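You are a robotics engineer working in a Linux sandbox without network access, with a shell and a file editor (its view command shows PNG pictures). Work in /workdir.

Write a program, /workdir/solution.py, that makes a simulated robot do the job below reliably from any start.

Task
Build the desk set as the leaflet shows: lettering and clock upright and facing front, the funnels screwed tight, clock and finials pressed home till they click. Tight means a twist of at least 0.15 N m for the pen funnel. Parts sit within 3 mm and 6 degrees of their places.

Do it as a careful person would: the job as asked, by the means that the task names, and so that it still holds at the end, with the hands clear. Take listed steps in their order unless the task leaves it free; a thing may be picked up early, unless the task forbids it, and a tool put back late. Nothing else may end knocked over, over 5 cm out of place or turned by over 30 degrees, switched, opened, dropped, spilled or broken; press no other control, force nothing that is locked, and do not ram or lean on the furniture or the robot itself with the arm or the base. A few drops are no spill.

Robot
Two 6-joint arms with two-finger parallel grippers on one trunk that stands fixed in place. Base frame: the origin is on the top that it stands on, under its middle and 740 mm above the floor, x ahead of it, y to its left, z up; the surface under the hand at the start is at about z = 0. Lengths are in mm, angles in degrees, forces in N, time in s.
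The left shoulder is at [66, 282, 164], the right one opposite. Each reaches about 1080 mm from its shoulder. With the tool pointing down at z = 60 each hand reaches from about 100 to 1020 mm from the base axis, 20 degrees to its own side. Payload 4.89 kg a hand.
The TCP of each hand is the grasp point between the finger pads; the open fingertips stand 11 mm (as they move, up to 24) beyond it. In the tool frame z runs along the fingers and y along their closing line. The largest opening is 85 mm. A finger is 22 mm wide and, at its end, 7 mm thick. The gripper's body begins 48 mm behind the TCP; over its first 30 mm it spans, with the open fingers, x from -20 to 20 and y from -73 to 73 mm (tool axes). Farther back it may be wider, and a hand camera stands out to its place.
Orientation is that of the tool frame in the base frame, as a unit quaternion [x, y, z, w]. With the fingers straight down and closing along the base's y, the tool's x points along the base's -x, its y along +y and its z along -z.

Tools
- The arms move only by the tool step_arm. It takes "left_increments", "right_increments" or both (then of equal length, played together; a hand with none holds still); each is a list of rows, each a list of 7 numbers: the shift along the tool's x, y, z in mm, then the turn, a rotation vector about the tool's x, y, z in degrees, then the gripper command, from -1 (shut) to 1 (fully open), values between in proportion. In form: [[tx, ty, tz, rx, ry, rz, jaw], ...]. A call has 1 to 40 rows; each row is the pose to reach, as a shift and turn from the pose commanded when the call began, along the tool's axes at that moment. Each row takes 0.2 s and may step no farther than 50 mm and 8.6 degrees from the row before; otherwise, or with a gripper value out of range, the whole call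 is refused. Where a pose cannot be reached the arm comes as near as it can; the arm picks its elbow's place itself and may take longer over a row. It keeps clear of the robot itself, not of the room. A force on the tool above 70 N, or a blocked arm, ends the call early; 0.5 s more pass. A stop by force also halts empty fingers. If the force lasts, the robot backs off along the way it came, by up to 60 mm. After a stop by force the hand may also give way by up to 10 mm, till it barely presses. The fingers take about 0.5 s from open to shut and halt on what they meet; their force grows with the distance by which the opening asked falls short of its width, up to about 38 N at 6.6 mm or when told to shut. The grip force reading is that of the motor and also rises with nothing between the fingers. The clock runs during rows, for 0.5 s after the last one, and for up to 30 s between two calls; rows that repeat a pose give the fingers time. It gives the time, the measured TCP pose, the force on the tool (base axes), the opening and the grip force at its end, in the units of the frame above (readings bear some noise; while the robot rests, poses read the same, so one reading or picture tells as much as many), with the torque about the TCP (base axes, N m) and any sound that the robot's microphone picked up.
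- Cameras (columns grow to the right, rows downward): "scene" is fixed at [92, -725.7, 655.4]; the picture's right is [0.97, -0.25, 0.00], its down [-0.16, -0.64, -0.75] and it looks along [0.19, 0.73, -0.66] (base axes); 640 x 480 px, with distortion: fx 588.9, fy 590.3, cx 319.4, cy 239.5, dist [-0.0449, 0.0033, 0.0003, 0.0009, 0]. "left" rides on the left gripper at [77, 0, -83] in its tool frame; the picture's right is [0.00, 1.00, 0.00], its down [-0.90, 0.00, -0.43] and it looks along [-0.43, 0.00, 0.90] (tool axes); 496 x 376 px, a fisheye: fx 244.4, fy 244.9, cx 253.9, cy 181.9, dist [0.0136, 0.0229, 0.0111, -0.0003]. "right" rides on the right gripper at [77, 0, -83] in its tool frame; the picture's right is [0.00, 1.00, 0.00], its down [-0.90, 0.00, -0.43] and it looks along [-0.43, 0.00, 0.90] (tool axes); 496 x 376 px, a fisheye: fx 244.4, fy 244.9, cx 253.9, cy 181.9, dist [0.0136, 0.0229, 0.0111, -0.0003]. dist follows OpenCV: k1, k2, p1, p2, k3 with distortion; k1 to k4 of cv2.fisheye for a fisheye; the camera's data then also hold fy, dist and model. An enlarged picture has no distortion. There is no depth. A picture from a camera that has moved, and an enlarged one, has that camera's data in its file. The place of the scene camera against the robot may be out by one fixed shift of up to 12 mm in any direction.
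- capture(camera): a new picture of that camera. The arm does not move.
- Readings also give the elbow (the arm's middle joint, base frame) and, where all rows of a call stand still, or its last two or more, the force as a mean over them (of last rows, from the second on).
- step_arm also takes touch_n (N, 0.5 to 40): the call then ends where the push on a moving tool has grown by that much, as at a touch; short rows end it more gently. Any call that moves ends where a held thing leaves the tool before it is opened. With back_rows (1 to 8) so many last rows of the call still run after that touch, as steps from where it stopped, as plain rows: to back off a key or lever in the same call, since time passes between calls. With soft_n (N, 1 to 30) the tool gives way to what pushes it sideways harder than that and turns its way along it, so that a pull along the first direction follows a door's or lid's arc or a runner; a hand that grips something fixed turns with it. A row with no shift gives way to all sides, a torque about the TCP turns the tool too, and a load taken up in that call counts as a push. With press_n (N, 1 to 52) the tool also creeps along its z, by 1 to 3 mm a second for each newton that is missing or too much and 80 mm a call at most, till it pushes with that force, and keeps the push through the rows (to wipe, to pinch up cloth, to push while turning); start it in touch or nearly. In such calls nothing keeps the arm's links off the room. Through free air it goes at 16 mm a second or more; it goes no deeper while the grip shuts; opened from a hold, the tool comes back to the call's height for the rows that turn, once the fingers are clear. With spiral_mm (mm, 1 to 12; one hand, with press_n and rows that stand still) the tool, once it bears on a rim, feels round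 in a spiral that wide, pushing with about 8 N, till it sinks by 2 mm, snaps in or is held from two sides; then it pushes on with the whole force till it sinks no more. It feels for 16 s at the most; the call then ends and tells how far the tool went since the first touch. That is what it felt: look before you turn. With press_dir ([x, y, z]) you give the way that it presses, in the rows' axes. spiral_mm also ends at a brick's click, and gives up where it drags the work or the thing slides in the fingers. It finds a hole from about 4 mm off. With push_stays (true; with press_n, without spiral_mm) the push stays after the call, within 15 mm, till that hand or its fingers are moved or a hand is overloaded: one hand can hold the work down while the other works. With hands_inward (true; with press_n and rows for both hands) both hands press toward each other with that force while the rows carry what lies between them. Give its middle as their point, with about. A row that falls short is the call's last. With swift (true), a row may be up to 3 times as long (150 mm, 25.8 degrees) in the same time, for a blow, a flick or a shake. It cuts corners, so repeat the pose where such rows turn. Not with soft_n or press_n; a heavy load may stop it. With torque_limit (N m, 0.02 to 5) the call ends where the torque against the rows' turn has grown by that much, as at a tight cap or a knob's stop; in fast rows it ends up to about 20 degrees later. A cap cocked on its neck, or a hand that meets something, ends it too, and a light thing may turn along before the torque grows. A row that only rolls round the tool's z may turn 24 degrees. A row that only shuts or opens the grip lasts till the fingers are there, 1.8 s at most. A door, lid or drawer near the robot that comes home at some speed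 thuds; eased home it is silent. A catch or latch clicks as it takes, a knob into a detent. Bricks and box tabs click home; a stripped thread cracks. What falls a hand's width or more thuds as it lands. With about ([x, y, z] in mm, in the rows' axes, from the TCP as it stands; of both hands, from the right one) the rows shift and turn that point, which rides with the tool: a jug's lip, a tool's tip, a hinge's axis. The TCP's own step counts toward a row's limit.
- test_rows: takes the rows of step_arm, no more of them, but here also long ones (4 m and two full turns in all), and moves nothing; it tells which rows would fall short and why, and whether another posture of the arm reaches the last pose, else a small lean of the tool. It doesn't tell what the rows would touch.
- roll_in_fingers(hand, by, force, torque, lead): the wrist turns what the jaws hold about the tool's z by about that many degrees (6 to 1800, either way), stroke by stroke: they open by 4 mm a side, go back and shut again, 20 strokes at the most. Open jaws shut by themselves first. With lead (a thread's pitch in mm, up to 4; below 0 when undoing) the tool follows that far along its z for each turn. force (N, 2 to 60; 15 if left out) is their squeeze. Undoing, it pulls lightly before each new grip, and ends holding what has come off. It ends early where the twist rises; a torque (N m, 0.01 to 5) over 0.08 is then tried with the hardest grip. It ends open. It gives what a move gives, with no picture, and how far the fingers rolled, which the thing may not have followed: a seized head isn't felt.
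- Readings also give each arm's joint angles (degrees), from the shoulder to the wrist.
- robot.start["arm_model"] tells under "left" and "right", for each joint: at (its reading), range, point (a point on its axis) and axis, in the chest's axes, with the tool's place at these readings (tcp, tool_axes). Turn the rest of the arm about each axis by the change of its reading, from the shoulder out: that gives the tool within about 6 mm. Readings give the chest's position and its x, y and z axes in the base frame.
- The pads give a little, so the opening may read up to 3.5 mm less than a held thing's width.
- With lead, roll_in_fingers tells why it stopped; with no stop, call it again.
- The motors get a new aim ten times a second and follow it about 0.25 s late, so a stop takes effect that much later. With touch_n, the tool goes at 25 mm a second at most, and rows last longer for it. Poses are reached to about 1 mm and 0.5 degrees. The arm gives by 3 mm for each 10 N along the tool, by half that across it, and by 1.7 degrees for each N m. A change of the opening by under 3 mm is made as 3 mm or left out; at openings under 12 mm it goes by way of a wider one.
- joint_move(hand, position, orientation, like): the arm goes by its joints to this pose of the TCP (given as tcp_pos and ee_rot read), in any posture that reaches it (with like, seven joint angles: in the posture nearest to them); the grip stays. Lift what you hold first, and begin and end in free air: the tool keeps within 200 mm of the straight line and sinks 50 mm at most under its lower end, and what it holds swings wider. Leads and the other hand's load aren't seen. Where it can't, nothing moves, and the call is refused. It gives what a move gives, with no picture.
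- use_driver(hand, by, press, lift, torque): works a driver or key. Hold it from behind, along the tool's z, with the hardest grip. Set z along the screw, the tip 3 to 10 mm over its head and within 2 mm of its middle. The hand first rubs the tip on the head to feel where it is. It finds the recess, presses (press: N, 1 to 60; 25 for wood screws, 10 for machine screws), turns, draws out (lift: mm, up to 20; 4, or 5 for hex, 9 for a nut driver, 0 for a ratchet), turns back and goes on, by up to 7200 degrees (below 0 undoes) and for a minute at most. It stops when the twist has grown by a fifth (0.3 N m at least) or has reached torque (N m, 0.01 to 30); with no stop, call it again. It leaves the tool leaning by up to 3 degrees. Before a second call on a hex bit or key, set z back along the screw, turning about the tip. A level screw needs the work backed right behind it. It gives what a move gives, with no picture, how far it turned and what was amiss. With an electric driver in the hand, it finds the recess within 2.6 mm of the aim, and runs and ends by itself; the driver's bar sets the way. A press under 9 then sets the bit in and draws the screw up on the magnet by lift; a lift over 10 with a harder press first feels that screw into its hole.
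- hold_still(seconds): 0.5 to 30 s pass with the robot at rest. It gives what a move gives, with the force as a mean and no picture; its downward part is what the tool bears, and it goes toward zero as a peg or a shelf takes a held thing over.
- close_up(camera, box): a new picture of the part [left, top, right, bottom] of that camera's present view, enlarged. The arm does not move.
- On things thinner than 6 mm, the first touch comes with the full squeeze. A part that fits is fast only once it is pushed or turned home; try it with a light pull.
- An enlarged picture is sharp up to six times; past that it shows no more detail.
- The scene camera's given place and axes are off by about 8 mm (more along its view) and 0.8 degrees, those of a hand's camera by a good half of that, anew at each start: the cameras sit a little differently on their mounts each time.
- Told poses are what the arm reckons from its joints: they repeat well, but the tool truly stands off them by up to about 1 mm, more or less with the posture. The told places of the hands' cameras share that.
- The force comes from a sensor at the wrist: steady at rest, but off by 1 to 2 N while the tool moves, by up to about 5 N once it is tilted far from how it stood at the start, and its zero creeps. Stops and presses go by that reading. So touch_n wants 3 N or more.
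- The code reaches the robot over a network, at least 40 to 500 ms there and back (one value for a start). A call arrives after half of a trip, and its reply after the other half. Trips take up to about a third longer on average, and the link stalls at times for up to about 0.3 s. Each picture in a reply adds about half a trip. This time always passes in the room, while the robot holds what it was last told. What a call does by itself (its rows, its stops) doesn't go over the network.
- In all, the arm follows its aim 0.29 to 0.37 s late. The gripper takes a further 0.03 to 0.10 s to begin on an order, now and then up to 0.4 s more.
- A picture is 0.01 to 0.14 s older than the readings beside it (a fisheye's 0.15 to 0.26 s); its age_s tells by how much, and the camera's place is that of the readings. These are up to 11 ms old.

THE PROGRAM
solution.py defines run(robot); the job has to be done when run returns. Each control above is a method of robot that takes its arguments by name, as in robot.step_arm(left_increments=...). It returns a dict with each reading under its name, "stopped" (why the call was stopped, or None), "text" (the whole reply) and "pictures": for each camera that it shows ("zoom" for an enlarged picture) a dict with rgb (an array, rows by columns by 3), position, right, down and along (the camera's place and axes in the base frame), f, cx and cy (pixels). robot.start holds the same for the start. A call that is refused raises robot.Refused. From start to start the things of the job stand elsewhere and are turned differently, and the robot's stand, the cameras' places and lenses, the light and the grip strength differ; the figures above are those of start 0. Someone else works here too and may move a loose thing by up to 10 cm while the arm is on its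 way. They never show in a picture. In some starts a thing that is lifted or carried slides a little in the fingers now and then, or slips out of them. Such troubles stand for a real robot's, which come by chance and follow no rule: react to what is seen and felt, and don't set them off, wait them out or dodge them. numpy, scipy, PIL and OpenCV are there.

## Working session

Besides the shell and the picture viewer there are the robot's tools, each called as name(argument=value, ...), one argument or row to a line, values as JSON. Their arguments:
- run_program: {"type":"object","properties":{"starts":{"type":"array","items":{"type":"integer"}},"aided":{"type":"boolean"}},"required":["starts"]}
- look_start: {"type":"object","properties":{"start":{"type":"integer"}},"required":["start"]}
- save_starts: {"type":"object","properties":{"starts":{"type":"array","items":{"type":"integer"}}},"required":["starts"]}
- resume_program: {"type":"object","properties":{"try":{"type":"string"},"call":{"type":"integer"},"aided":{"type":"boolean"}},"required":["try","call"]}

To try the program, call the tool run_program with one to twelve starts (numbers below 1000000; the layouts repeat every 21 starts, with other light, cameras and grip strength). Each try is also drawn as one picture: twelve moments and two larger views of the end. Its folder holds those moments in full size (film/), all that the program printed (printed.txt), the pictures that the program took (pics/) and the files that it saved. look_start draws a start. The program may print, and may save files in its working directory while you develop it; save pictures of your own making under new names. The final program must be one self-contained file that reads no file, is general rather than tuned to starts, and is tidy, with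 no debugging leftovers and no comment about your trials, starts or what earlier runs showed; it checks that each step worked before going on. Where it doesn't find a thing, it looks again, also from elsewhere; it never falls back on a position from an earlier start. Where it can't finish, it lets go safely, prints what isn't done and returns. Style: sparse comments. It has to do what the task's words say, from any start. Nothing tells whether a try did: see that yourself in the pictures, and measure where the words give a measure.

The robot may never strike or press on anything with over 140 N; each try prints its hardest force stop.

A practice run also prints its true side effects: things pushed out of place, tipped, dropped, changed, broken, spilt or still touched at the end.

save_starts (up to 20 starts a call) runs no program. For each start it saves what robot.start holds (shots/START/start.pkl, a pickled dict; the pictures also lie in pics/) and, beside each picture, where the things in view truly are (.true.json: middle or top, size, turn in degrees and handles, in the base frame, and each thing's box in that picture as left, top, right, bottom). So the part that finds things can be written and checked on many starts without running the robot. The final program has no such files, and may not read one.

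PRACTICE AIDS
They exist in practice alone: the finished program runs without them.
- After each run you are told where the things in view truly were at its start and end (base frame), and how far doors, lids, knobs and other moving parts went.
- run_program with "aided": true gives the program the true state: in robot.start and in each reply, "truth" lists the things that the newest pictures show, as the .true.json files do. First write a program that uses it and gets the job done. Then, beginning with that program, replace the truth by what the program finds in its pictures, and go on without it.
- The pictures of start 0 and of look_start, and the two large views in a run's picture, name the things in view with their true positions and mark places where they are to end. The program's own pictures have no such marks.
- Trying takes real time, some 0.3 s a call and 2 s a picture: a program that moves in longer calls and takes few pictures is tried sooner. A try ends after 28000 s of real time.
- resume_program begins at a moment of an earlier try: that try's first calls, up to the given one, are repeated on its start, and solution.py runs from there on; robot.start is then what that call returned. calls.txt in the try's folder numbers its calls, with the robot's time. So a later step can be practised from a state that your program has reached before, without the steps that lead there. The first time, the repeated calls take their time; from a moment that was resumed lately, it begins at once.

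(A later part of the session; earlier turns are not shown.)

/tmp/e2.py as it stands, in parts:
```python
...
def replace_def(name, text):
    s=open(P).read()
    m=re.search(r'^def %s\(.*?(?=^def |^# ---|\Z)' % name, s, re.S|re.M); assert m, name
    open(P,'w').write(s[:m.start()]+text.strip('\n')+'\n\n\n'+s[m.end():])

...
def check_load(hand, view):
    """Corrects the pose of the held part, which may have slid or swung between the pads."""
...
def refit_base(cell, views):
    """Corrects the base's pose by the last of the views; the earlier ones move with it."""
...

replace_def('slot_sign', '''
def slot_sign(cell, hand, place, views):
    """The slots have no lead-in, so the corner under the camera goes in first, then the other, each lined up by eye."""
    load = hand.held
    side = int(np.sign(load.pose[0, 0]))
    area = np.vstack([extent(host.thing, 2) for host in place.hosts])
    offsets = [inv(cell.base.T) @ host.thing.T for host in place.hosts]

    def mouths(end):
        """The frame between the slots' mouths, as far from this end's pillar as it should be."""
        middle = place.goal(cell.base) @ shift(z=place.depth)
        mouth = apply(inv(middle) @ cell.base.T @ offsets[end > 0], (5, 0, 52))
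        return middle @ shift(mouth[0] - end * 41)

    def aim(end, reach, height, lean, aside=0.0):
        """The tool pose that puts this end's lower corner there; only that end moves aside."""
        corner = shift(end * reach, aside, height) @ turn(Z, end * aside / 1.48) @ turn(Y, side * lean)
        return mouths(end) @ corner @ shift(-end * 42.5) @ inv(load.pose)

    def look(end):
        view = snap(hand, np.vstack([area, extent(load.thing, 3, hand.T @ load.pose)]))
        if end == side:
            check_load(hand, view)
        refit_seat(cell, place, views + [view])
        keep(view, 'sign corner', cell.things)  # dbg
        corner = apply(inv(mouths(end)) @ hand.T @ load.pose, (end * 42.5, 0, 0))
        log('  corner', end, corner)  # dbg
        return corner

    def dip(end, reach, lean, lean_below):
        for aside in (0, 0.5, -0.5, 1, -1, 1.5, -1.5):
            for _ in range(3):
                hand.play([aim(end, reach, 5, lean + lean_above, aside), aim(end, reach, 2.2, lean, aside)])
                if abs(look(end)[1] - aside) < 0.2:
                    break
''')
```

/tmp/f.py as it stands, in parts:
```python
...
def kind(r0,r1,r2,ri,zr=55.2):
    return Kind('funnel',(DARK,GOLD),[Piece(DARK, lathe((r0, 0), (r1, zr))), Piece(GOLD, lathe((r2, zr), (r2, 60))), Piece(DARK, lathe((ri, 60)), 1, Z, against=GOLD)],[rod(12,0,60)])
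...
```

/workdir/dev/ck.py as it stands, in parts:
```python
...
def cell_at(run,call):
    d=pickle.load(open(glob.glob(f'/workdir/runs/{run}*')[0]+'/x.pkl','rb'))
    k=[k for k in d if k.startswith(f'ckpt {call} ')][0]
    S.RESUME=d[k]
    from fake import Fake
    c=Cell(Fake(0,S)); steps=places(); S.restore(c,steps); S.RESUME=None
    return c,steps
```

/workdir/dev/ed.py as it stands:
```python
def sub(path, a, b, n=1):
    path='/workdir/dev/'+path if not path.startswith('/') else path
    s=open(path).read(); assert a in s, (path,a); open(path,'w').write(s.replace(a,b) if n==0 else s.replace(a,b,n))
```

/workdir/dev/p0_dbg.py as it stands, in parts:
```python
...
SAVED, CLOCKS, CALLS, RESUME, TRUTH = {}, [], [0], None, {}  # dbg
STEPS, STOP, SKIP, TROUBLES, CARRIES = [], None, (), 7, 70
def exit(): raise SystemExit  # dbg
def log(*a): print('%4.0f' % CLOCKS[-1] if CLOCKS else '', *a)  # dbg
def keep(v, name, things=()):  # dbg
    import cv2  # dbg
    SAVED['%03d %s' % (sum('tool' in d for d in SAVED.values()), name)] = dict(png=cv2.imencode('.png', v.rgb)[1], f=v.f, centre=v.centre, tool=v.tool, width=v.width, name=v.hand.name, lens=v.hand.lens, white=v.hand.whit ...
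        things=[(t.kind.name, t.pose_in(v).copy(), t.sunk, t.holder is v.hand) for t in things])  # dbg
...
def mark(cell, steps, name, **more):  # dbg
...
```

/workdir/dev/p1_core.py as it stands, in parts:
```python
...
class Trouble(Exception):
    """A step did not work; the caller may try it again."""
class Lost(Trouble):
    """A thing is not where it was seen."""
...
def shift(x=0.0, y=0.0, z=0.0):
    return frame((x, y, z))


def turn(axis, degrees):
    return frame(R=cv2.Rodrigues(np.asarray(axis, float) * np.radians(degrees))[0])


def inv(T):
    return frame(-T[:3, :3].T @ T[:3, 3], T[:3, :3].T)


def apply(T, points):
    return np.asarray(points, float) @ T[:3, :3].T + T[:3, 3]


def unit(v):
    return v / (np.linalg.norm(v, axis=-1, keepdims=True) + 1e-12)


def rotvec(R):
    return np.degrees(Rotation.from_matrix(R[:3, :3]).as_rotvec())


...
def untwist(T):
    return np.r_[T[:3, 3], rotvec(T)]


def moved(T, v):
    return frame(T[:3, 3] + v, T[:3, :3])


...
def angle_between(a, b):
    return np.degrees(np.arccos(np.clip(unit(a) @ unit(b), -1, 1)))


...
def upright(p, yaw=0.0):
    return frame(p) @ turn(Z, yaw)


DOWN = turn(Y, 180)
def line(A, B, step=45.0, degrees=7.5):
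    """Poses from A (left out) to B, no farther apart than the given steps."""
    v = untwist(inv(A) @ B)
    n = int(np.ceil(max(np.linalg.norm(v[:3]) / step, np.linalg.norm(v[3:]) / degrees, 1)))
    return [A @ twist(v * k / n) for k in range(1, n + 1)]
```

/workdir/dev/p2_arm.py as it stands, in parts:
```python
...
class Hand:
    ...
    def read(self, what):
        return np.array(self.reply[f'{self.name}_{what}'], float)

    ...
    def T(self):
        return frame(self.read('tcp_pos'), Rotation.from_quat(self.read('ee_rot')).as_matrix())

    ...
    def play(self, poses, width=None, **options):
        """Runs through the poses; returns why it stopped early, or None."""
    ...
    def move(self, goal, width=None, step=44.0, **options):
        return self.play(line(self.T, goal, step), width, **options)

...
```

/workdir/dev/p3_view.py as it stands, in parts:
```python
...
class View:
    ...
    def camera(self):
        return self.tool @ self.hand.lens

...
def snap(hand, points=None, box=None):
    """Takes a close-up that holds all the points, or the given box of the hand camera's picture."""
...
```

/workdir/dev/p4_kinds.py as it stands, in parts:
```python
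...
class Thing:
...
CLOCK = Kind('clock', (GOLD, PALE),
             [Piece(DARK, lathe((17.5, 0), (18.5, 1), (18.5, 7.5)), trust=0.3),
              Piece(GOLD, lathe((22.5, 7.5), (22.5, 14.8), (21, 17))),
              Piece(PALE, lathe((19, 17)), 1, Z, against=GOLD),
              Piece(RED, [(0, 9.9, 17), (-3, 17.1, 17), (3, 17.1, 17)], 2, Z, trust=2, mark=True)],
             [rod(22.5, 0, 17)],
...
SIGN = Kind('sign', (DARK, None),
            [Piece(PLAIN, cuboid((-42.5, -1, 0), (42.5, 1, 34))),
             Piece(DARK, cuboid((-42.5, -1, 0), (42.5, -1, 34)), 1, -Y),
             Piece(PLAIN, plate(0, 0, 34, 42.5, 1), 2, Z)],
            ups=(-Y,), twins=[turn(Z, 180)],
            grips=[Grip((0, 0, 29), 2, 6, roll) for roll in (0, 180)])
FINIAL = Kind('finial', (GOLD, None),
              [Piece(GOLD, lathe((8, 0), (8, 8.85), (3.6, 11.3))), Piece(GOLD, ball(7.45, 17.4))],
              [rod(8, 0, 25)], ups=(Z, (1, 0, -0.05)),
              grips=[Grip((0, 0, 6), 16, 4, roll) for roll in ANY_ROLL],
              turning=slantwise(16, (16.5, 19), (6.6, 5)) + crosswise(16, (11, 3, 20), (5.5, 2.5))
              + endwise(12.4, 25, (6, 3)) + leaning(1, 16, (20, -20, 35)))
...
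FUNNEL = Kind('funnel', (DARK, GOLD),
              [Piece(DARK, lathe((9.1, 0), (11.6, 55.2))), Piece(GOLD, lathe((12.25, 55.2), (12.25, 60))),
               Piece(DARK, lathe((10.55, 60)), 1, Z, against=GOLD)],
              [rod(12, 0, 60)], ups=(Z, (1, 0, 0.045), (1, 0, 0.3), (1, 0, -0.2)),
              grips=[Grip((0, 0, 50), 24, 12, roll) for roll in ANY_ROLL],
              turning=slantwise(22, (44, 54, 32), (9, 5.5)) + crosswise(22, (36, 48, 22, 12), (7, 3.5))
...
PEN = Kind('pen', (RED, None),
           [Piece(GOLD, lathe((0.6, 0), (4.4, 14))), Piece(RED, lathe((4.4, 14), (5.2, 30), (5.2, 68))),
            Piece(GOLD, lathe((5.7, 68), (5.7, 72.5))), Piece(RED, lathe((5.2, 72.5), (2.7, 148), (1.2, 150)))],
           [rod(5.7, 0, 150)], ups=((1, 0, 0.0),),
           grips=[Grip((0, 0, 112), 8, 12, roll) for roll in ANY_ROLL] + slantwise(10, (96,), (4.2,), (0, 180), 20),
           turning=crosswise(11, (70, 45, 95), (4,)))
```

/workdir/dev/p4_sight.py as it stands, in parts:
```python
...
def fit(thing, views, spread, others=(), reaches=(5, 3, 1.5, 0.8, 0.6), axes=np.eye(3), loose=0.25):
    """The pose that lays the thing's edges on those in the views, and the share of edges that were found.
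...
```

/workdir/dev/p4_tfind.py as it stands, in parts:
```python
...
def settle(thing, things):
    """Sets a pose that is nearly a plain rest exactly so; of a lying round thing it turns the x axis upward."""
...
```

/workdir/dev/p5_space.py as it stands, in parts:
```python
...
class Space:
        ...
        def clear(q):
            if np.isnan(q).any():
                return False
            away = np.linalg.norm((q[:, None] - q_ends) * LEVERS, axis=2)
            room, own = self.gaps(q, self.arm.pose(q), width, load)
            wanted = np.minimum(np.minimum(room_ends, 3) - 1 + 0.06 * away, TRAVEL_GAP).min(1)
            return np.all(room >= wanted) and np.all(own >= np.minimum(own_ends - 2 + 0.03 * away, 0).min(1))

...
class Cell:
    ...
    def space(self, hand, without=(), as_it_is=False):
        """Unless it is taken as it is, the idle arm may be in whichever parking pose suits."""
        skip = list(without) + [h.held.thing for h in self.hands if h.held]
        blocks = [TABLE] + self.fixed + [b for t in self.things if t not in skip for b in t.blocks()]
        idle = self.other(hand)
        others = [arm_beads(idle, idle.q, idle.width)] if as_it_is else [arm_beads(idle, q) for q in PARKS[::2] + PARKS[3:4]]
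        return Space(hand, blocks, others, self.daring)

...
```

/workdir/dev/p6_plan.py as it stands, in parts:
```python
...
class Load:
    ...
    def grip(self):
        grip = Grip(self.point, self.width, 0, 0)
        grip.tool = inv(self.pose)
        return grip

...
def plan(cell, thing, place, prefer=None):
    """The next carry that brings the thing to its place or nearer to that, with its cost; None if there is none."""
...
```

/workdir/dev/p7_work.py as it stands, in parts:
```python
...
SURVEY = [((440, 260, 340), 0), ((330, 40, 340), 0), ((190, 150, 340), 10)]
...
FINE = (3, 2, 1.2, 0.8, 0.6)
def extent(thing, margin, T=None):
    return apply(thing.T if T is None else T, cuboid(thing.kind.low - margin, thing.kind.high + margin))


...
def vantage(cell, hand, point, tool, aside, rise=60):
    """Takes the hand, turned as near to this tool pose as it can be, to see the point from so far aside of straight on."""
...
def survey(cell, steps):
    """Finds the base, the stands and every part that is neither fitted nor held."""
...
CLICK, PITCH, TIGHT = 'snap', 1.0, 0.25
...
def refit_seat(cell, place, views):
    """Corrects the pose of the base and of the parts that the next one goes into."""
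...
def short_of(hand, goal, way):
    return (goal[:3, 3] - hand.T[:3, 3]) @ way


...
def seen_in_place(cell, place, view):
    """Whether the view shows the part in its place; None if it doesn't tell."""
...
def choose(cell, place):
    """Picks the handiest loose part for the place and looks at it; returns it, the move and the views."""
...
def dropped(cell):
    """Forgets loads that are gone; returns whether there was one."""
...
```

```bash
cd /workdir && python3 - <<'E'
s=open('/tmp/e2.py').read()
s=s[:s.index("replace_def('slot_sign'")]
s+=r"""
replace_def('slot_sign', '''
def slot_sign(cell, hand, place, views):
    \"\"\"The slots have no lead-in, so the corner under the camera goes in first, then the other, each lined up by eye.\"\"\"
    load, sign = hand.held, hand.held.thing
    near = int(np.sign(load.pose[0, 0]))
    area = np.vstack([extent(host.thing, 2) for host in place.hosts])

    def mouths(end):
        middle = place.goal(cell.base) @ shift(z=place.depth)
        return middle @ shift(apply(inv(middle) @ place.hosts[end > 0].thing.T, (5, 0, 52))[0] - end * 41)

    def aim(end, lean, reach, height, aside=0.0):
        near_corner = shift(near * reach, aside * (end == near), height) @ turn(Z, end * aside / 1.48 * (end != near))
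        return mouths(end) @ near_corner @ turn(Y, near * lean) @ shift(-near * 42.5) @ inv(load.pose)

    def corner(end):
        return apply(inv(mouths(end)) @ hand.T @ load.pose, (end * 42.5, 0, 0))

    def line_up(end, pose, aside, swung):
        for _ in range(3):
            goal = aim(end, *pose, aside)
            hand.play([moved(goal, 3 * Z), moved(goal, 1.5 * Z), goal])
            view = snap(hand, np.vstack([area, extent(sign, 3, hand.T @ load.pose)]))
            if end == near:
                check_load(hand, view)
            elif swung:
                sign.T, sign.sunk = view.tool @ load.pose, mouths(end)[2, 3] + 1
                sign.T = fit(sign, [view], (0.1, 0.1, 0.1, 0.1, 2, 0.1), (), FINE, view.tool[:3, :3])[0]
                log('  swung', rotvec(inv(view.tool) @ sign.T @ inv(load.pose)))  # dbg
                load.pose, sign.sunk, swung = inv(view.tool) @ sign.T, -50.0, False
            refit_seat(cell, place, views + [view])
            keep(view, 'sign corner', cell.things)  # dbg
            log('  corner', end, aside, corner(end))  # dbg
            if abs(corner(end)[1] - aside) < 0.2 and corner(end)[2] < 4:
                break

    def dips(end):
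        depth, hinge = corner(end)[2] + 3.5, hand.T @ load.pose @ shift(near * 42.5)
        goal = moved(hand.T, -depth * Z) if end == near else hinge @ turn(Y, -near * depth / 1.48) @ inv(hinge) @ hand.T
        why = hand.play(line(hand.T, goal, 0.5, 0.3), touch_n=3)
        log('  dip', why and why[:18], corner(end), hand.read('force'), hand.read('wrist_torque'))  # dbg
        return not why

    for end, pose in (near, (9.5, 41, 2)), (-near, (5, 42.9, -5.4)):
        for k, aside in enumerate((0, 0.55, -0.55, 0, 1.1, -1.1, 1.6, -1.6)):
            line_up(end, pose, aside, k > 0)
            if dips(end):
                break
        else:
            raise Trouble('the sign does not find its slots')
        if end == near:
            hand.move(aim(end, 9.5, 41.3, -5.4))
    goal = aim(-near, 0, 42.8, -place.depth)
    hand.move(moved(goal, (place.depth - 11) * Z), step=2, touch_n=4) or hand.play(line(hand.T, goal, 2.0), soft_n=1, touch_n=5)
    log('  down', untwist(inv(goal) @ hand.T), hand.read('force'))  # dbg
    if short_of(hand, goal, -Z) > 12:
        raise Trouble('the sign does not go down')
''')

sub('p7_work.py', '''    lean = 4 if thing.kind is PEN else 1.5
    thing.T = goal
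''', '''    lean = 4 if thing.kind is PEN else 1.5
    thing.T = goal
    if thing.kind is SIGN and abs(unit(view.camera[:3, 3] - thing.middle) @ goal[:3, 1]) < 0.25:
        return None
''')

replace_def('verify', '''
def verify(cell, hand, place, view=None, checked=False):
    \"\"\"Whether the part is seen in its place, with further looks if need be; if not, it counts as loose again.

    Of a part that was checked before, this takes two looks that speak against it.
    \"\"\"
    thing, answers = place.thing, [view and seen_in_place(cell, place, view)]
    for turned in 90, 20, 160:
        if any(answers):
            break
        try:
            vantage(cell, hand, thing.middle, cell.base.T @ turn(Z, turned) @ DOWN, 110, 70)
        except Trouble:
            continue
        view = snap(hand, extent(thing, 30))
        refit_base(cell, [view])
        answers.append(seen_in_place(cell, place, view))
    thing.fitted = any(answers) or checked and answers.count(False) < 2
    place.thing = thing if thing.fitted else None
    return thing.fitted
''')
sub('p7_work.py', "    T, share = fit(thing, [view], (0.5, 0.5, 1.5, lean", "    keep(view, f'{thing.kind.name} done', cell.things)  # dbg\n    T, share = fit(thing, [view], (0.5, 0.5, 1.5, lean")

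replace_def('inspect', '''
def onlooker(cell):
    return min(cell.hands, key=lambda hand: (bool(hand.held), hand.arm.mirror[1] * cell.base.T[1, 3]))


def inspect(cell, steps):
    \"\"\"Looks over the parts that were fitted; returns whether they all still are.\"\"\"
    hand, fitted = onlooker(cell), [place for place in steps if place.thing]
    if fitted:
        vantage(cell, hand, apply(cell.base.T, (0, 0, 50)), cell.base.T @ turn(Z, 90) @ DOWN, 90, 190)
        view = snap(hand, np.vstack([extent(place.thing, 15) for place in fitted]))
        refit_base(cell, [view])
    return all([verify(cell, hand, place, view, checked=True) for place in fitted])


def find_seated(cell, place):
    \"\"\"A part that is nowhere else to be seen may have slid into its place. If it has yet to be made fast, it stays loose.\"\"\"
    thing = place.thing = Thing(place.kind, place.goal(cell.base), place.sunk, cell.base)
    cell.things.append(thing)
    if not verify(cell, onlooker(cell), place):
        cell.things.remove(thing)
        raise Lost(f'no {place.kind.name} is to be seen')
    if place.kind in FASTENED:
        place.thing, thing.fitted = None, False
''')
sub('p7_work.py', "CLICK, PITCH, TIGHT = 'snap', 1.0, 0.25\n", "CLICK, PITCH, TIGHT = 'snap', 1.0, 0.25\nFASTENED = CLOCK, FINIAL, FUNNEL\n")
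sub('p7_work.py', "    verify(cell, hand, place, snap(hand, extent(thing, 10)))\n",
 "    if not verify(cell, hand, place, snap(hand, extent(thing, 10)), kind in FASTENED):\n        raise Lost(f'the {kind.name} is not in its place')\n    for hand in cell.hands:\n        hand.refused.clear()\n")
sub('p7_work.py', '''    loose = [t for t in cell.things if t.kind is place.kind and not t.fitted]
    if not loose:
        raise Lost(f'no {place.kind.name} is to be seen')
    (_, move), thing = min(((plan(cell, t, place), t) for t in loose), key=lambda p: p[0][0])
''', '''    (_, move), thing = min(((plan(cell, t, place), t) for t in cell.loose(place.kind)), key=lambda p: p[0][0])
''')
sub('p5_space.py', "    def space(self, hand, without=()", "    def loose(self, kind):\n        return [thing for thing in self.things if thing.kind is kind and not thing.fitted]\n\n    def space(self, hand, without=()")
sub('p7_work.py', '''        held = [hand.held.thing for hand in cell.hands if hand.held]
''', '''        if stops is SURVEY:
            inspect(cell, steps)
        held = [hand.held.thing for hand in cell.hands if hand.held]
''')
sub('p7_work.py', "            if thing.kind.fixture or thing.kind in wanted:", "            if thing.kind.fixture or thing.kind in wanted and doubts(thing, cell.mirages) < 2:")
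sub('p4_tfind.py', '''def find_parts(wanted''', '''def doubts(thing, mirages):
    \"\"\"How often a closer look has not found such a thing there.\"\"\"
    return sum(old.kind is thing.kind and np.linalg.norm(old.middle - thing.middle) < 15 for old in mirages)


def find_parts(wanted''')
sub('p4_tfind.py', '''
    def doubts(thing):
        return sum(old.kind is thing.kind and np.linalg.norm(old.middle - thing.middle) < 15 for old in mirages)

''', '')
sub('p4_tfind.py', "doubts(c[1]) - c[0]", "doubts(c[1], mirages) - c[0]")
sub('p4_tfind.py', "0.15 * doubts(thing) and", "0.15 * doubts(thing, mirages) and")

replace_def('build', '''
def build(cell, steps):
    \"\"\"Works through the steps, looking round afresh whenever something is amiss; returns whether all is done.\"\"\"
    unsure, troubles = True, 0
    if RESUME: unsure = False  # dbg
    for _ in range(CARRIES):
        try:
            if unsure:
                survey(cell, steps)
            unsure = False
            place = next((place for place in steps if not place.thing), None)
            if SKIP: place = next((place for place in steps if not place.thing and place.kind.name not in SKIP), None) or exit()  # dbg
            if not place:
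                if inspect(cell, steps):
                    return True
                raise Lost('a part is no longer in its place')
            mark(cell, steps, place.kind.name)  # dbg
            (carry if cell.loose(place.kind) else find_seated)(cell, place)
        except Trouble as trouble:
            print(f'Trying again: {trouble}.')
            troubles += 1
            unsure = dropped(cell) or unsure or isinstance(trouble, Lost)
            if troubles > TROUBLES:
                break
    return False
''')
sub('p7_work.py', "def choose(cell, place):", "# ---------------------------------------------------------------- the job\n\nCARRIES, TROUBLES = 80, 25\nTROUBLES = 8  # dbg\n\n\ndef choose(cell, place):")
sub('p0_dbg.py', "STEPS, STOP, SKIP, TROUBLES, CARRIES = [], None, (), 7, 70", "STEPS, STOP, SKIP = [], None, ()  # dbg")
"""
open('/tmp/e2.py','w').write(s.replace('\\"','"'))
E
./py /tmp/e2.py && dev/build.sh && cat dev/ck.py dev/tplan2.py | head -60; python3 tab.py 3 3 | head -5 | cut -c1-300
```

```text
from why import *
import pickle,glob
def cell_at(run,call):
    d=pickle.load(open(glob.glob(f'/workdir/runs/{run}*')[0]+'/x.pkl','rb'))
    k=[k for k in d if k.startswith(f'ckpt {call} ')][0]
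    S.RESUME=d[k]
    from fake import Fake
    c=Cell(Fake(0,S)); steps=places(); S.restore(c,steps); S.RESUME=None
    return c,steps
from tplan import *
import os
def seen(s):
    f=f'/tmp/seen{s}.pkl'
    if not os.path.exists(f):
        V,H=loadcal(s); views=[v for k,v in V.items() if k[0]=='s']
        base=find_base(views); base.T[2,3]=0; things=[base,find_leaflet(views,base)]+find_stands(views)
        things+=find_parts([CASE,CLOCK]+[FINIAL,ROSETTE,FUNNEL]*2,views,things)
        pickle.dump([(t.kind.name,t.T,t.sunk) for t in things],open(f,'wb'))
    K={k.name:k for k in vars(S).values() if isinstance(k,Kind)}
    c=Cell(Fake(s,S)); c.fixed=[]; c.things=[Thing(K[n],T,sunk) for n,T,sunk in pickle.load(open(f,'rb'))]; c.base=c.things[0]
    tr=truth(s)
    for t in c.things:
        if t.kind is CLOCK:
            x=[x for x in tr if x['name']=='clock insert']; t.T=upright(t.T[:3,3],x[0]['yaw'] if x else 0)
        if t.kind is CASE: t.T=upright(t.middle*[1,1,0],[x for x in tr if x['name']=='clock case'][0]['yaw'])@CASE.rests[0]
        elif not t.kind.fixture: S.settle(t,c.things)
    orient_board(c.things)
    return c
def simulate(c,n):
    o=[]; t0=time.time()
    for pl in places():
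        loose=[t for t in c.things if t.kind is pl.kind and t.seat!=1]
        if not loose:
            o.append(pl.kind.name+' absent'); pl.thing=Thing(pl.kind,c.base.T@pl.pose,seat=1); c.things.append(pl.thing); continue
        t=min(loose,key=lambda t:plan(c,t,pl)[0]) if len(loose)>1 else loose[0]; s=pl.kind.name[-4:]+':'
        for k in range(4):
            m=plan(c,t,pl)[1]
            if m is None: s+='FAIL'; break
            s+=m.hand.name[0].upper()+'%d'%round(angle_between(-m.grip.tool[:3,2],Z))+('n' if m.spare<16 else '')
            if m.rest is None: break
            t.T=m.rest; t.sunk=-50; s+='>'
        t.T=pl.goal(c.base); t.seat=1; pl.thing=t; o.append(s)
    print(n,'%.0fs'%(time.time()-t0),' '.join(o),flush=True)
if __name__=='__main__':
    for s in map(int,sys.argv[1:]) if sys.argv[1:] else RUNS: simulate(seen(s),s)
```

```bash
cd /workdir && cat > dev/tplan3.py <<'E'
from ck import *
def first(run):
    d=pickle.load(open(glob.glob(f'/workdir/runs/{run}')[0]+'/x.pkl','rb'))
    return min(int(k.split()[1]) for k in d if k.startswith('ckpt'))
def chain(c,t,pl):
    s=''
    for k in range(5):
        c.daring=0; m=plan(c,t,pl)[1]
        while not m and c.daring<18: c.daring+=6; m=plan(c,t,pl)[1]
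        if m is None: return s+'FAIL'
        s+=m.hand.name[0].upper()+'%d'%round(angle_between(-m.grip.tool[:3,2],Z))+('n' if m.spare<16 else '')+'!'*(c.daring//6)
        c.daring=0
        if m.rest is None: return s
        t.T=m.rest; t.sunk=-50; t.seat=None; s+='>'
        if 0.2<t.T[2,2]<0.6: t.T=upright(t.T[:3,3]*[1,1,0])
    return s+'LOOP'
def prepare(c):
    for t in c.things:
        if not t.kind.fixture and t.sunk<0: S.settle(t,c.things)
def simulate(c,steps,n):
    o=[]; t0=time.time(); prepare(c)
    for pl in steps:
        loose=c.loose(pl.kind)
        if not loose: o.append(pl.kind.name+' absent'); t=Thing(pl.kind,np.eye(4)); c.things.append(t)
        else:
            t=min(loose,key=lambda t:plan(c,t,pl)[0]) if len(loose)>1 else loose[0]
            o.append(pl.kind.name[-4:]+':'+chain(c,t,pl))
        t.T=pl.goal(c.base); t.fitted=True; pl.thing=t
    print(n,'%.0fs'%(time.time()-t0),' '.join(o),flush=True)
if __name__=='__main__':
    for r in sys.argv[1:]: simulate(*cell_at(r+'/../'+r,first(r)),r)
E
sed -i "s#glob.glob(f'/workdir/runs/{run}\*')\[0\]#sorted(glob.glob(f'/workdir/runs/{run}*'),key=len)[0]#" dev/ck.py
(./py dev/tplan3.py 027_start0 027_start1 028_start2 028_start8 028_start14 029_start4 029_start5 > /tmp/a.txt 2>&1 &  ./py dev/tplan3.py 029_start6 029_start7 029_start9 029_start10 029_start11 029_start12 > /tmp/b.txt 2>&1; wait); cat /tmp/a.txt /tmp/b.txt
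```

```text
027_start0 18s case:L45>R0 lock:R42 llar:R0 llar:R0 sign:L0 nial:L0 nial:L0 ette:R0 ette:L0 nnel:L0 funnel absent pen:L0 pen:L0
027_start1 28s case:R55>R0 lock:R50 llar:R0 llar:R0 sign:R0 nial:L0 nial:FAIL ette:R0 ette:L0 nnel:R0 nnel:L55>R0 pen:L0 pen:L0
028_start2 21s case:L55>L0 lock:R50 llar:L0 llar:R0 sign:L0 nial:L0 nial:R45>R0 ette:R0 ette:L0 nnel:R0 nnel:L0 pen:L0 pen:L0
028_start8 24s case:R45>R0 lock:R35 llar:L0 llar:R0 sign:L0 nial:L0 nial:L55>R0 ette:L0 ette:R30>R0 nnel:L0 nnel:R0 pen:L0 pen:L0
028_start14 33s case:L55>R0 lock:R35 llar:L0 llar:L0 sign:L0 nial:L0 nial:L90>R45>L0 ette:L0 ette:R0 nnel:R0 nnel:R45>L0 pen:L0 pen:L0
029_start4 20s case:R55>R0 lock:R50 llar:R0 llar:R0 sign:R0 nial:L0 nial:L0 ette:R0 ette:L0 nnel:R0 nnel:L55>R0 pen:L0 pen:L0
029_start5 23s case:L55>L0 lock:R0>L63 llar:R0 llar:R0 sign:R0 nial:L0 nial:L90!>L45>R0 ette:L0 ette:L15>L0 nnel:L0 nnel:L0 pen:L0 pen:L0
029_start6 23s case:L45>L0 lock:R50 llar:R0 llar:R0 sign:L0 nial:L0 nial:L45>L0 ette:L0 ette:R0 nnel:R0 nnel:R0 pen:L0 pen:L0
029_start7 20s case:R45>R0 lock:R50 llar:R0 llar:R0 sign:R0 nial:L0 nial:L55>L0 ette:L0 ette:L42>R0 nnel:R0 nnel:L0 pen:L0 pen:L0
029_start9 24s case:R45>R0 lock:R42 llar:R0 llar:R0 sign:R0 nial:L0 nial:L0 ette:R0 ette:R0 nnel:R0 nnel:R45>R0 pen:L0 pen:L0
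029_start10 21s case:L45>R0 lock:L0>R63 llar:L0 llar:R0 sign:L0 nial:L0 nial:L55>L0 ette:R0 ette:L0 nnel:R0 nnel:R0 pen:L0 pen:L0
029_start11 21s case:L55>R0 lock:R42 llar:R0 llar:R0 sign:R0 nial:L0 nial:L0 ette:R0 ette:L0 nnel:R0 nnel:L45>L0 pen:L0 pen:L0
029_start12 31s case:R45>L0 lock:R50 llar:R0 llar:R0 sign:R0 nial:L0 nial:L90>L45>L0 ette:L0 ette:L0 nnel:L0 nnel:FAIL pen:L0 pen:L0
```

```bash
cd /workdir && wc -l dev/p[0-9]_*.py solution.py && cat dev/ck.py dev/tplan3.py
```

```text
    51 dev/p0_dbg.py
    94 dev/p1_core.py
   229 dev/p2_arm.py
   102 dev/p3_view.py
   223 dev/p4_kinds.py
   219 dev/p4_sight.py
   233 dev/p4_tfind.py
   177 dev/p5_space.py
   233 dev/p6_plan.py
   715 dev/p7_work.py
     5 dev/p8_dbg.py
  2281 solution.py
  4562 total
from why import *
import pickle,glob
def cell_at(run,call):
    d=pickle.load(open(sorted(glob.glob(f'/workdir/runs/{run}*'),key=len)[0]+'/x.pkl','rb'))
    k=[k for k in d if k.startswith(f'ckpt {call} ')][0]
    S.RESUME=d[k]
    from fake import Fake
    c=Cell(Fake(0,S)); steps=places(); S.restore(c,steps); S.RESUME=None
    return c,steps
from ck import *
def first(run):
    d=pickle.load(open(glob.glob(f'/workdir/runs/{run}')[0]+'/x.pkl','rb'))
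    return min(int(k.split()[1]) for k in d if k.startswith('ckpt'))
def chain(c,t,pl):
    s=''
    for k in range(5):
        c.daring=0; m=plan(c,t,pl)[1]
        while not m and c.daring<18: c.daring+=6; m=plan(c,t,pl)[1]
        if m is None: return s+'FAIL'
        s+=m.hand.name[0].upper()+'%d'%round(angle_between(-m.grip.tool[:3,2],Z))+('n' if m.spare<16 else '')+'!'*(c.daring//6)
        c.daring=0
        if m.rest is None: return s
        t.T=m.rest; t.sunk=-50; t.seat=None; s+='>'
        if 0.2<t.T[2,2]<0.6: t.T=upright(t.T[:3,3]*[1,1,0])
    return s+'LOOP'
def prepare(c):
    for t in c.things:
        if not t.kind.fixture and t.sunk<0: S.settle(t,c.things)
def simulate(c,steps,n):
    o=[]; t0=time.time(); prepare(c)
    for pl in steps:
        loose=c.loose(pl.kind)
        if not loose: o.append(pl.kind.name+' absent'); t=Thing(pl.kind,np.eye(4)); c.things.append(t)
        else:
            t=min(loose,key=lambda t:plan(c,t,pl)[0]) if len(loose)>1 else loose[0]
            o.append(pl.kind.name[-4:]+':'+chain(c,t,pl))
        t.T=pl.goal(c.base); t.fitted=True; pl.thing=t
    print(n,'%.0fs'%(time.time()-t0),' '.join(o),flush=True)
if __name__=='__main__':
    for r in sys.argv[1:]: simulate(*cell_at(r+'/../'+r,first(r)),r)
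```

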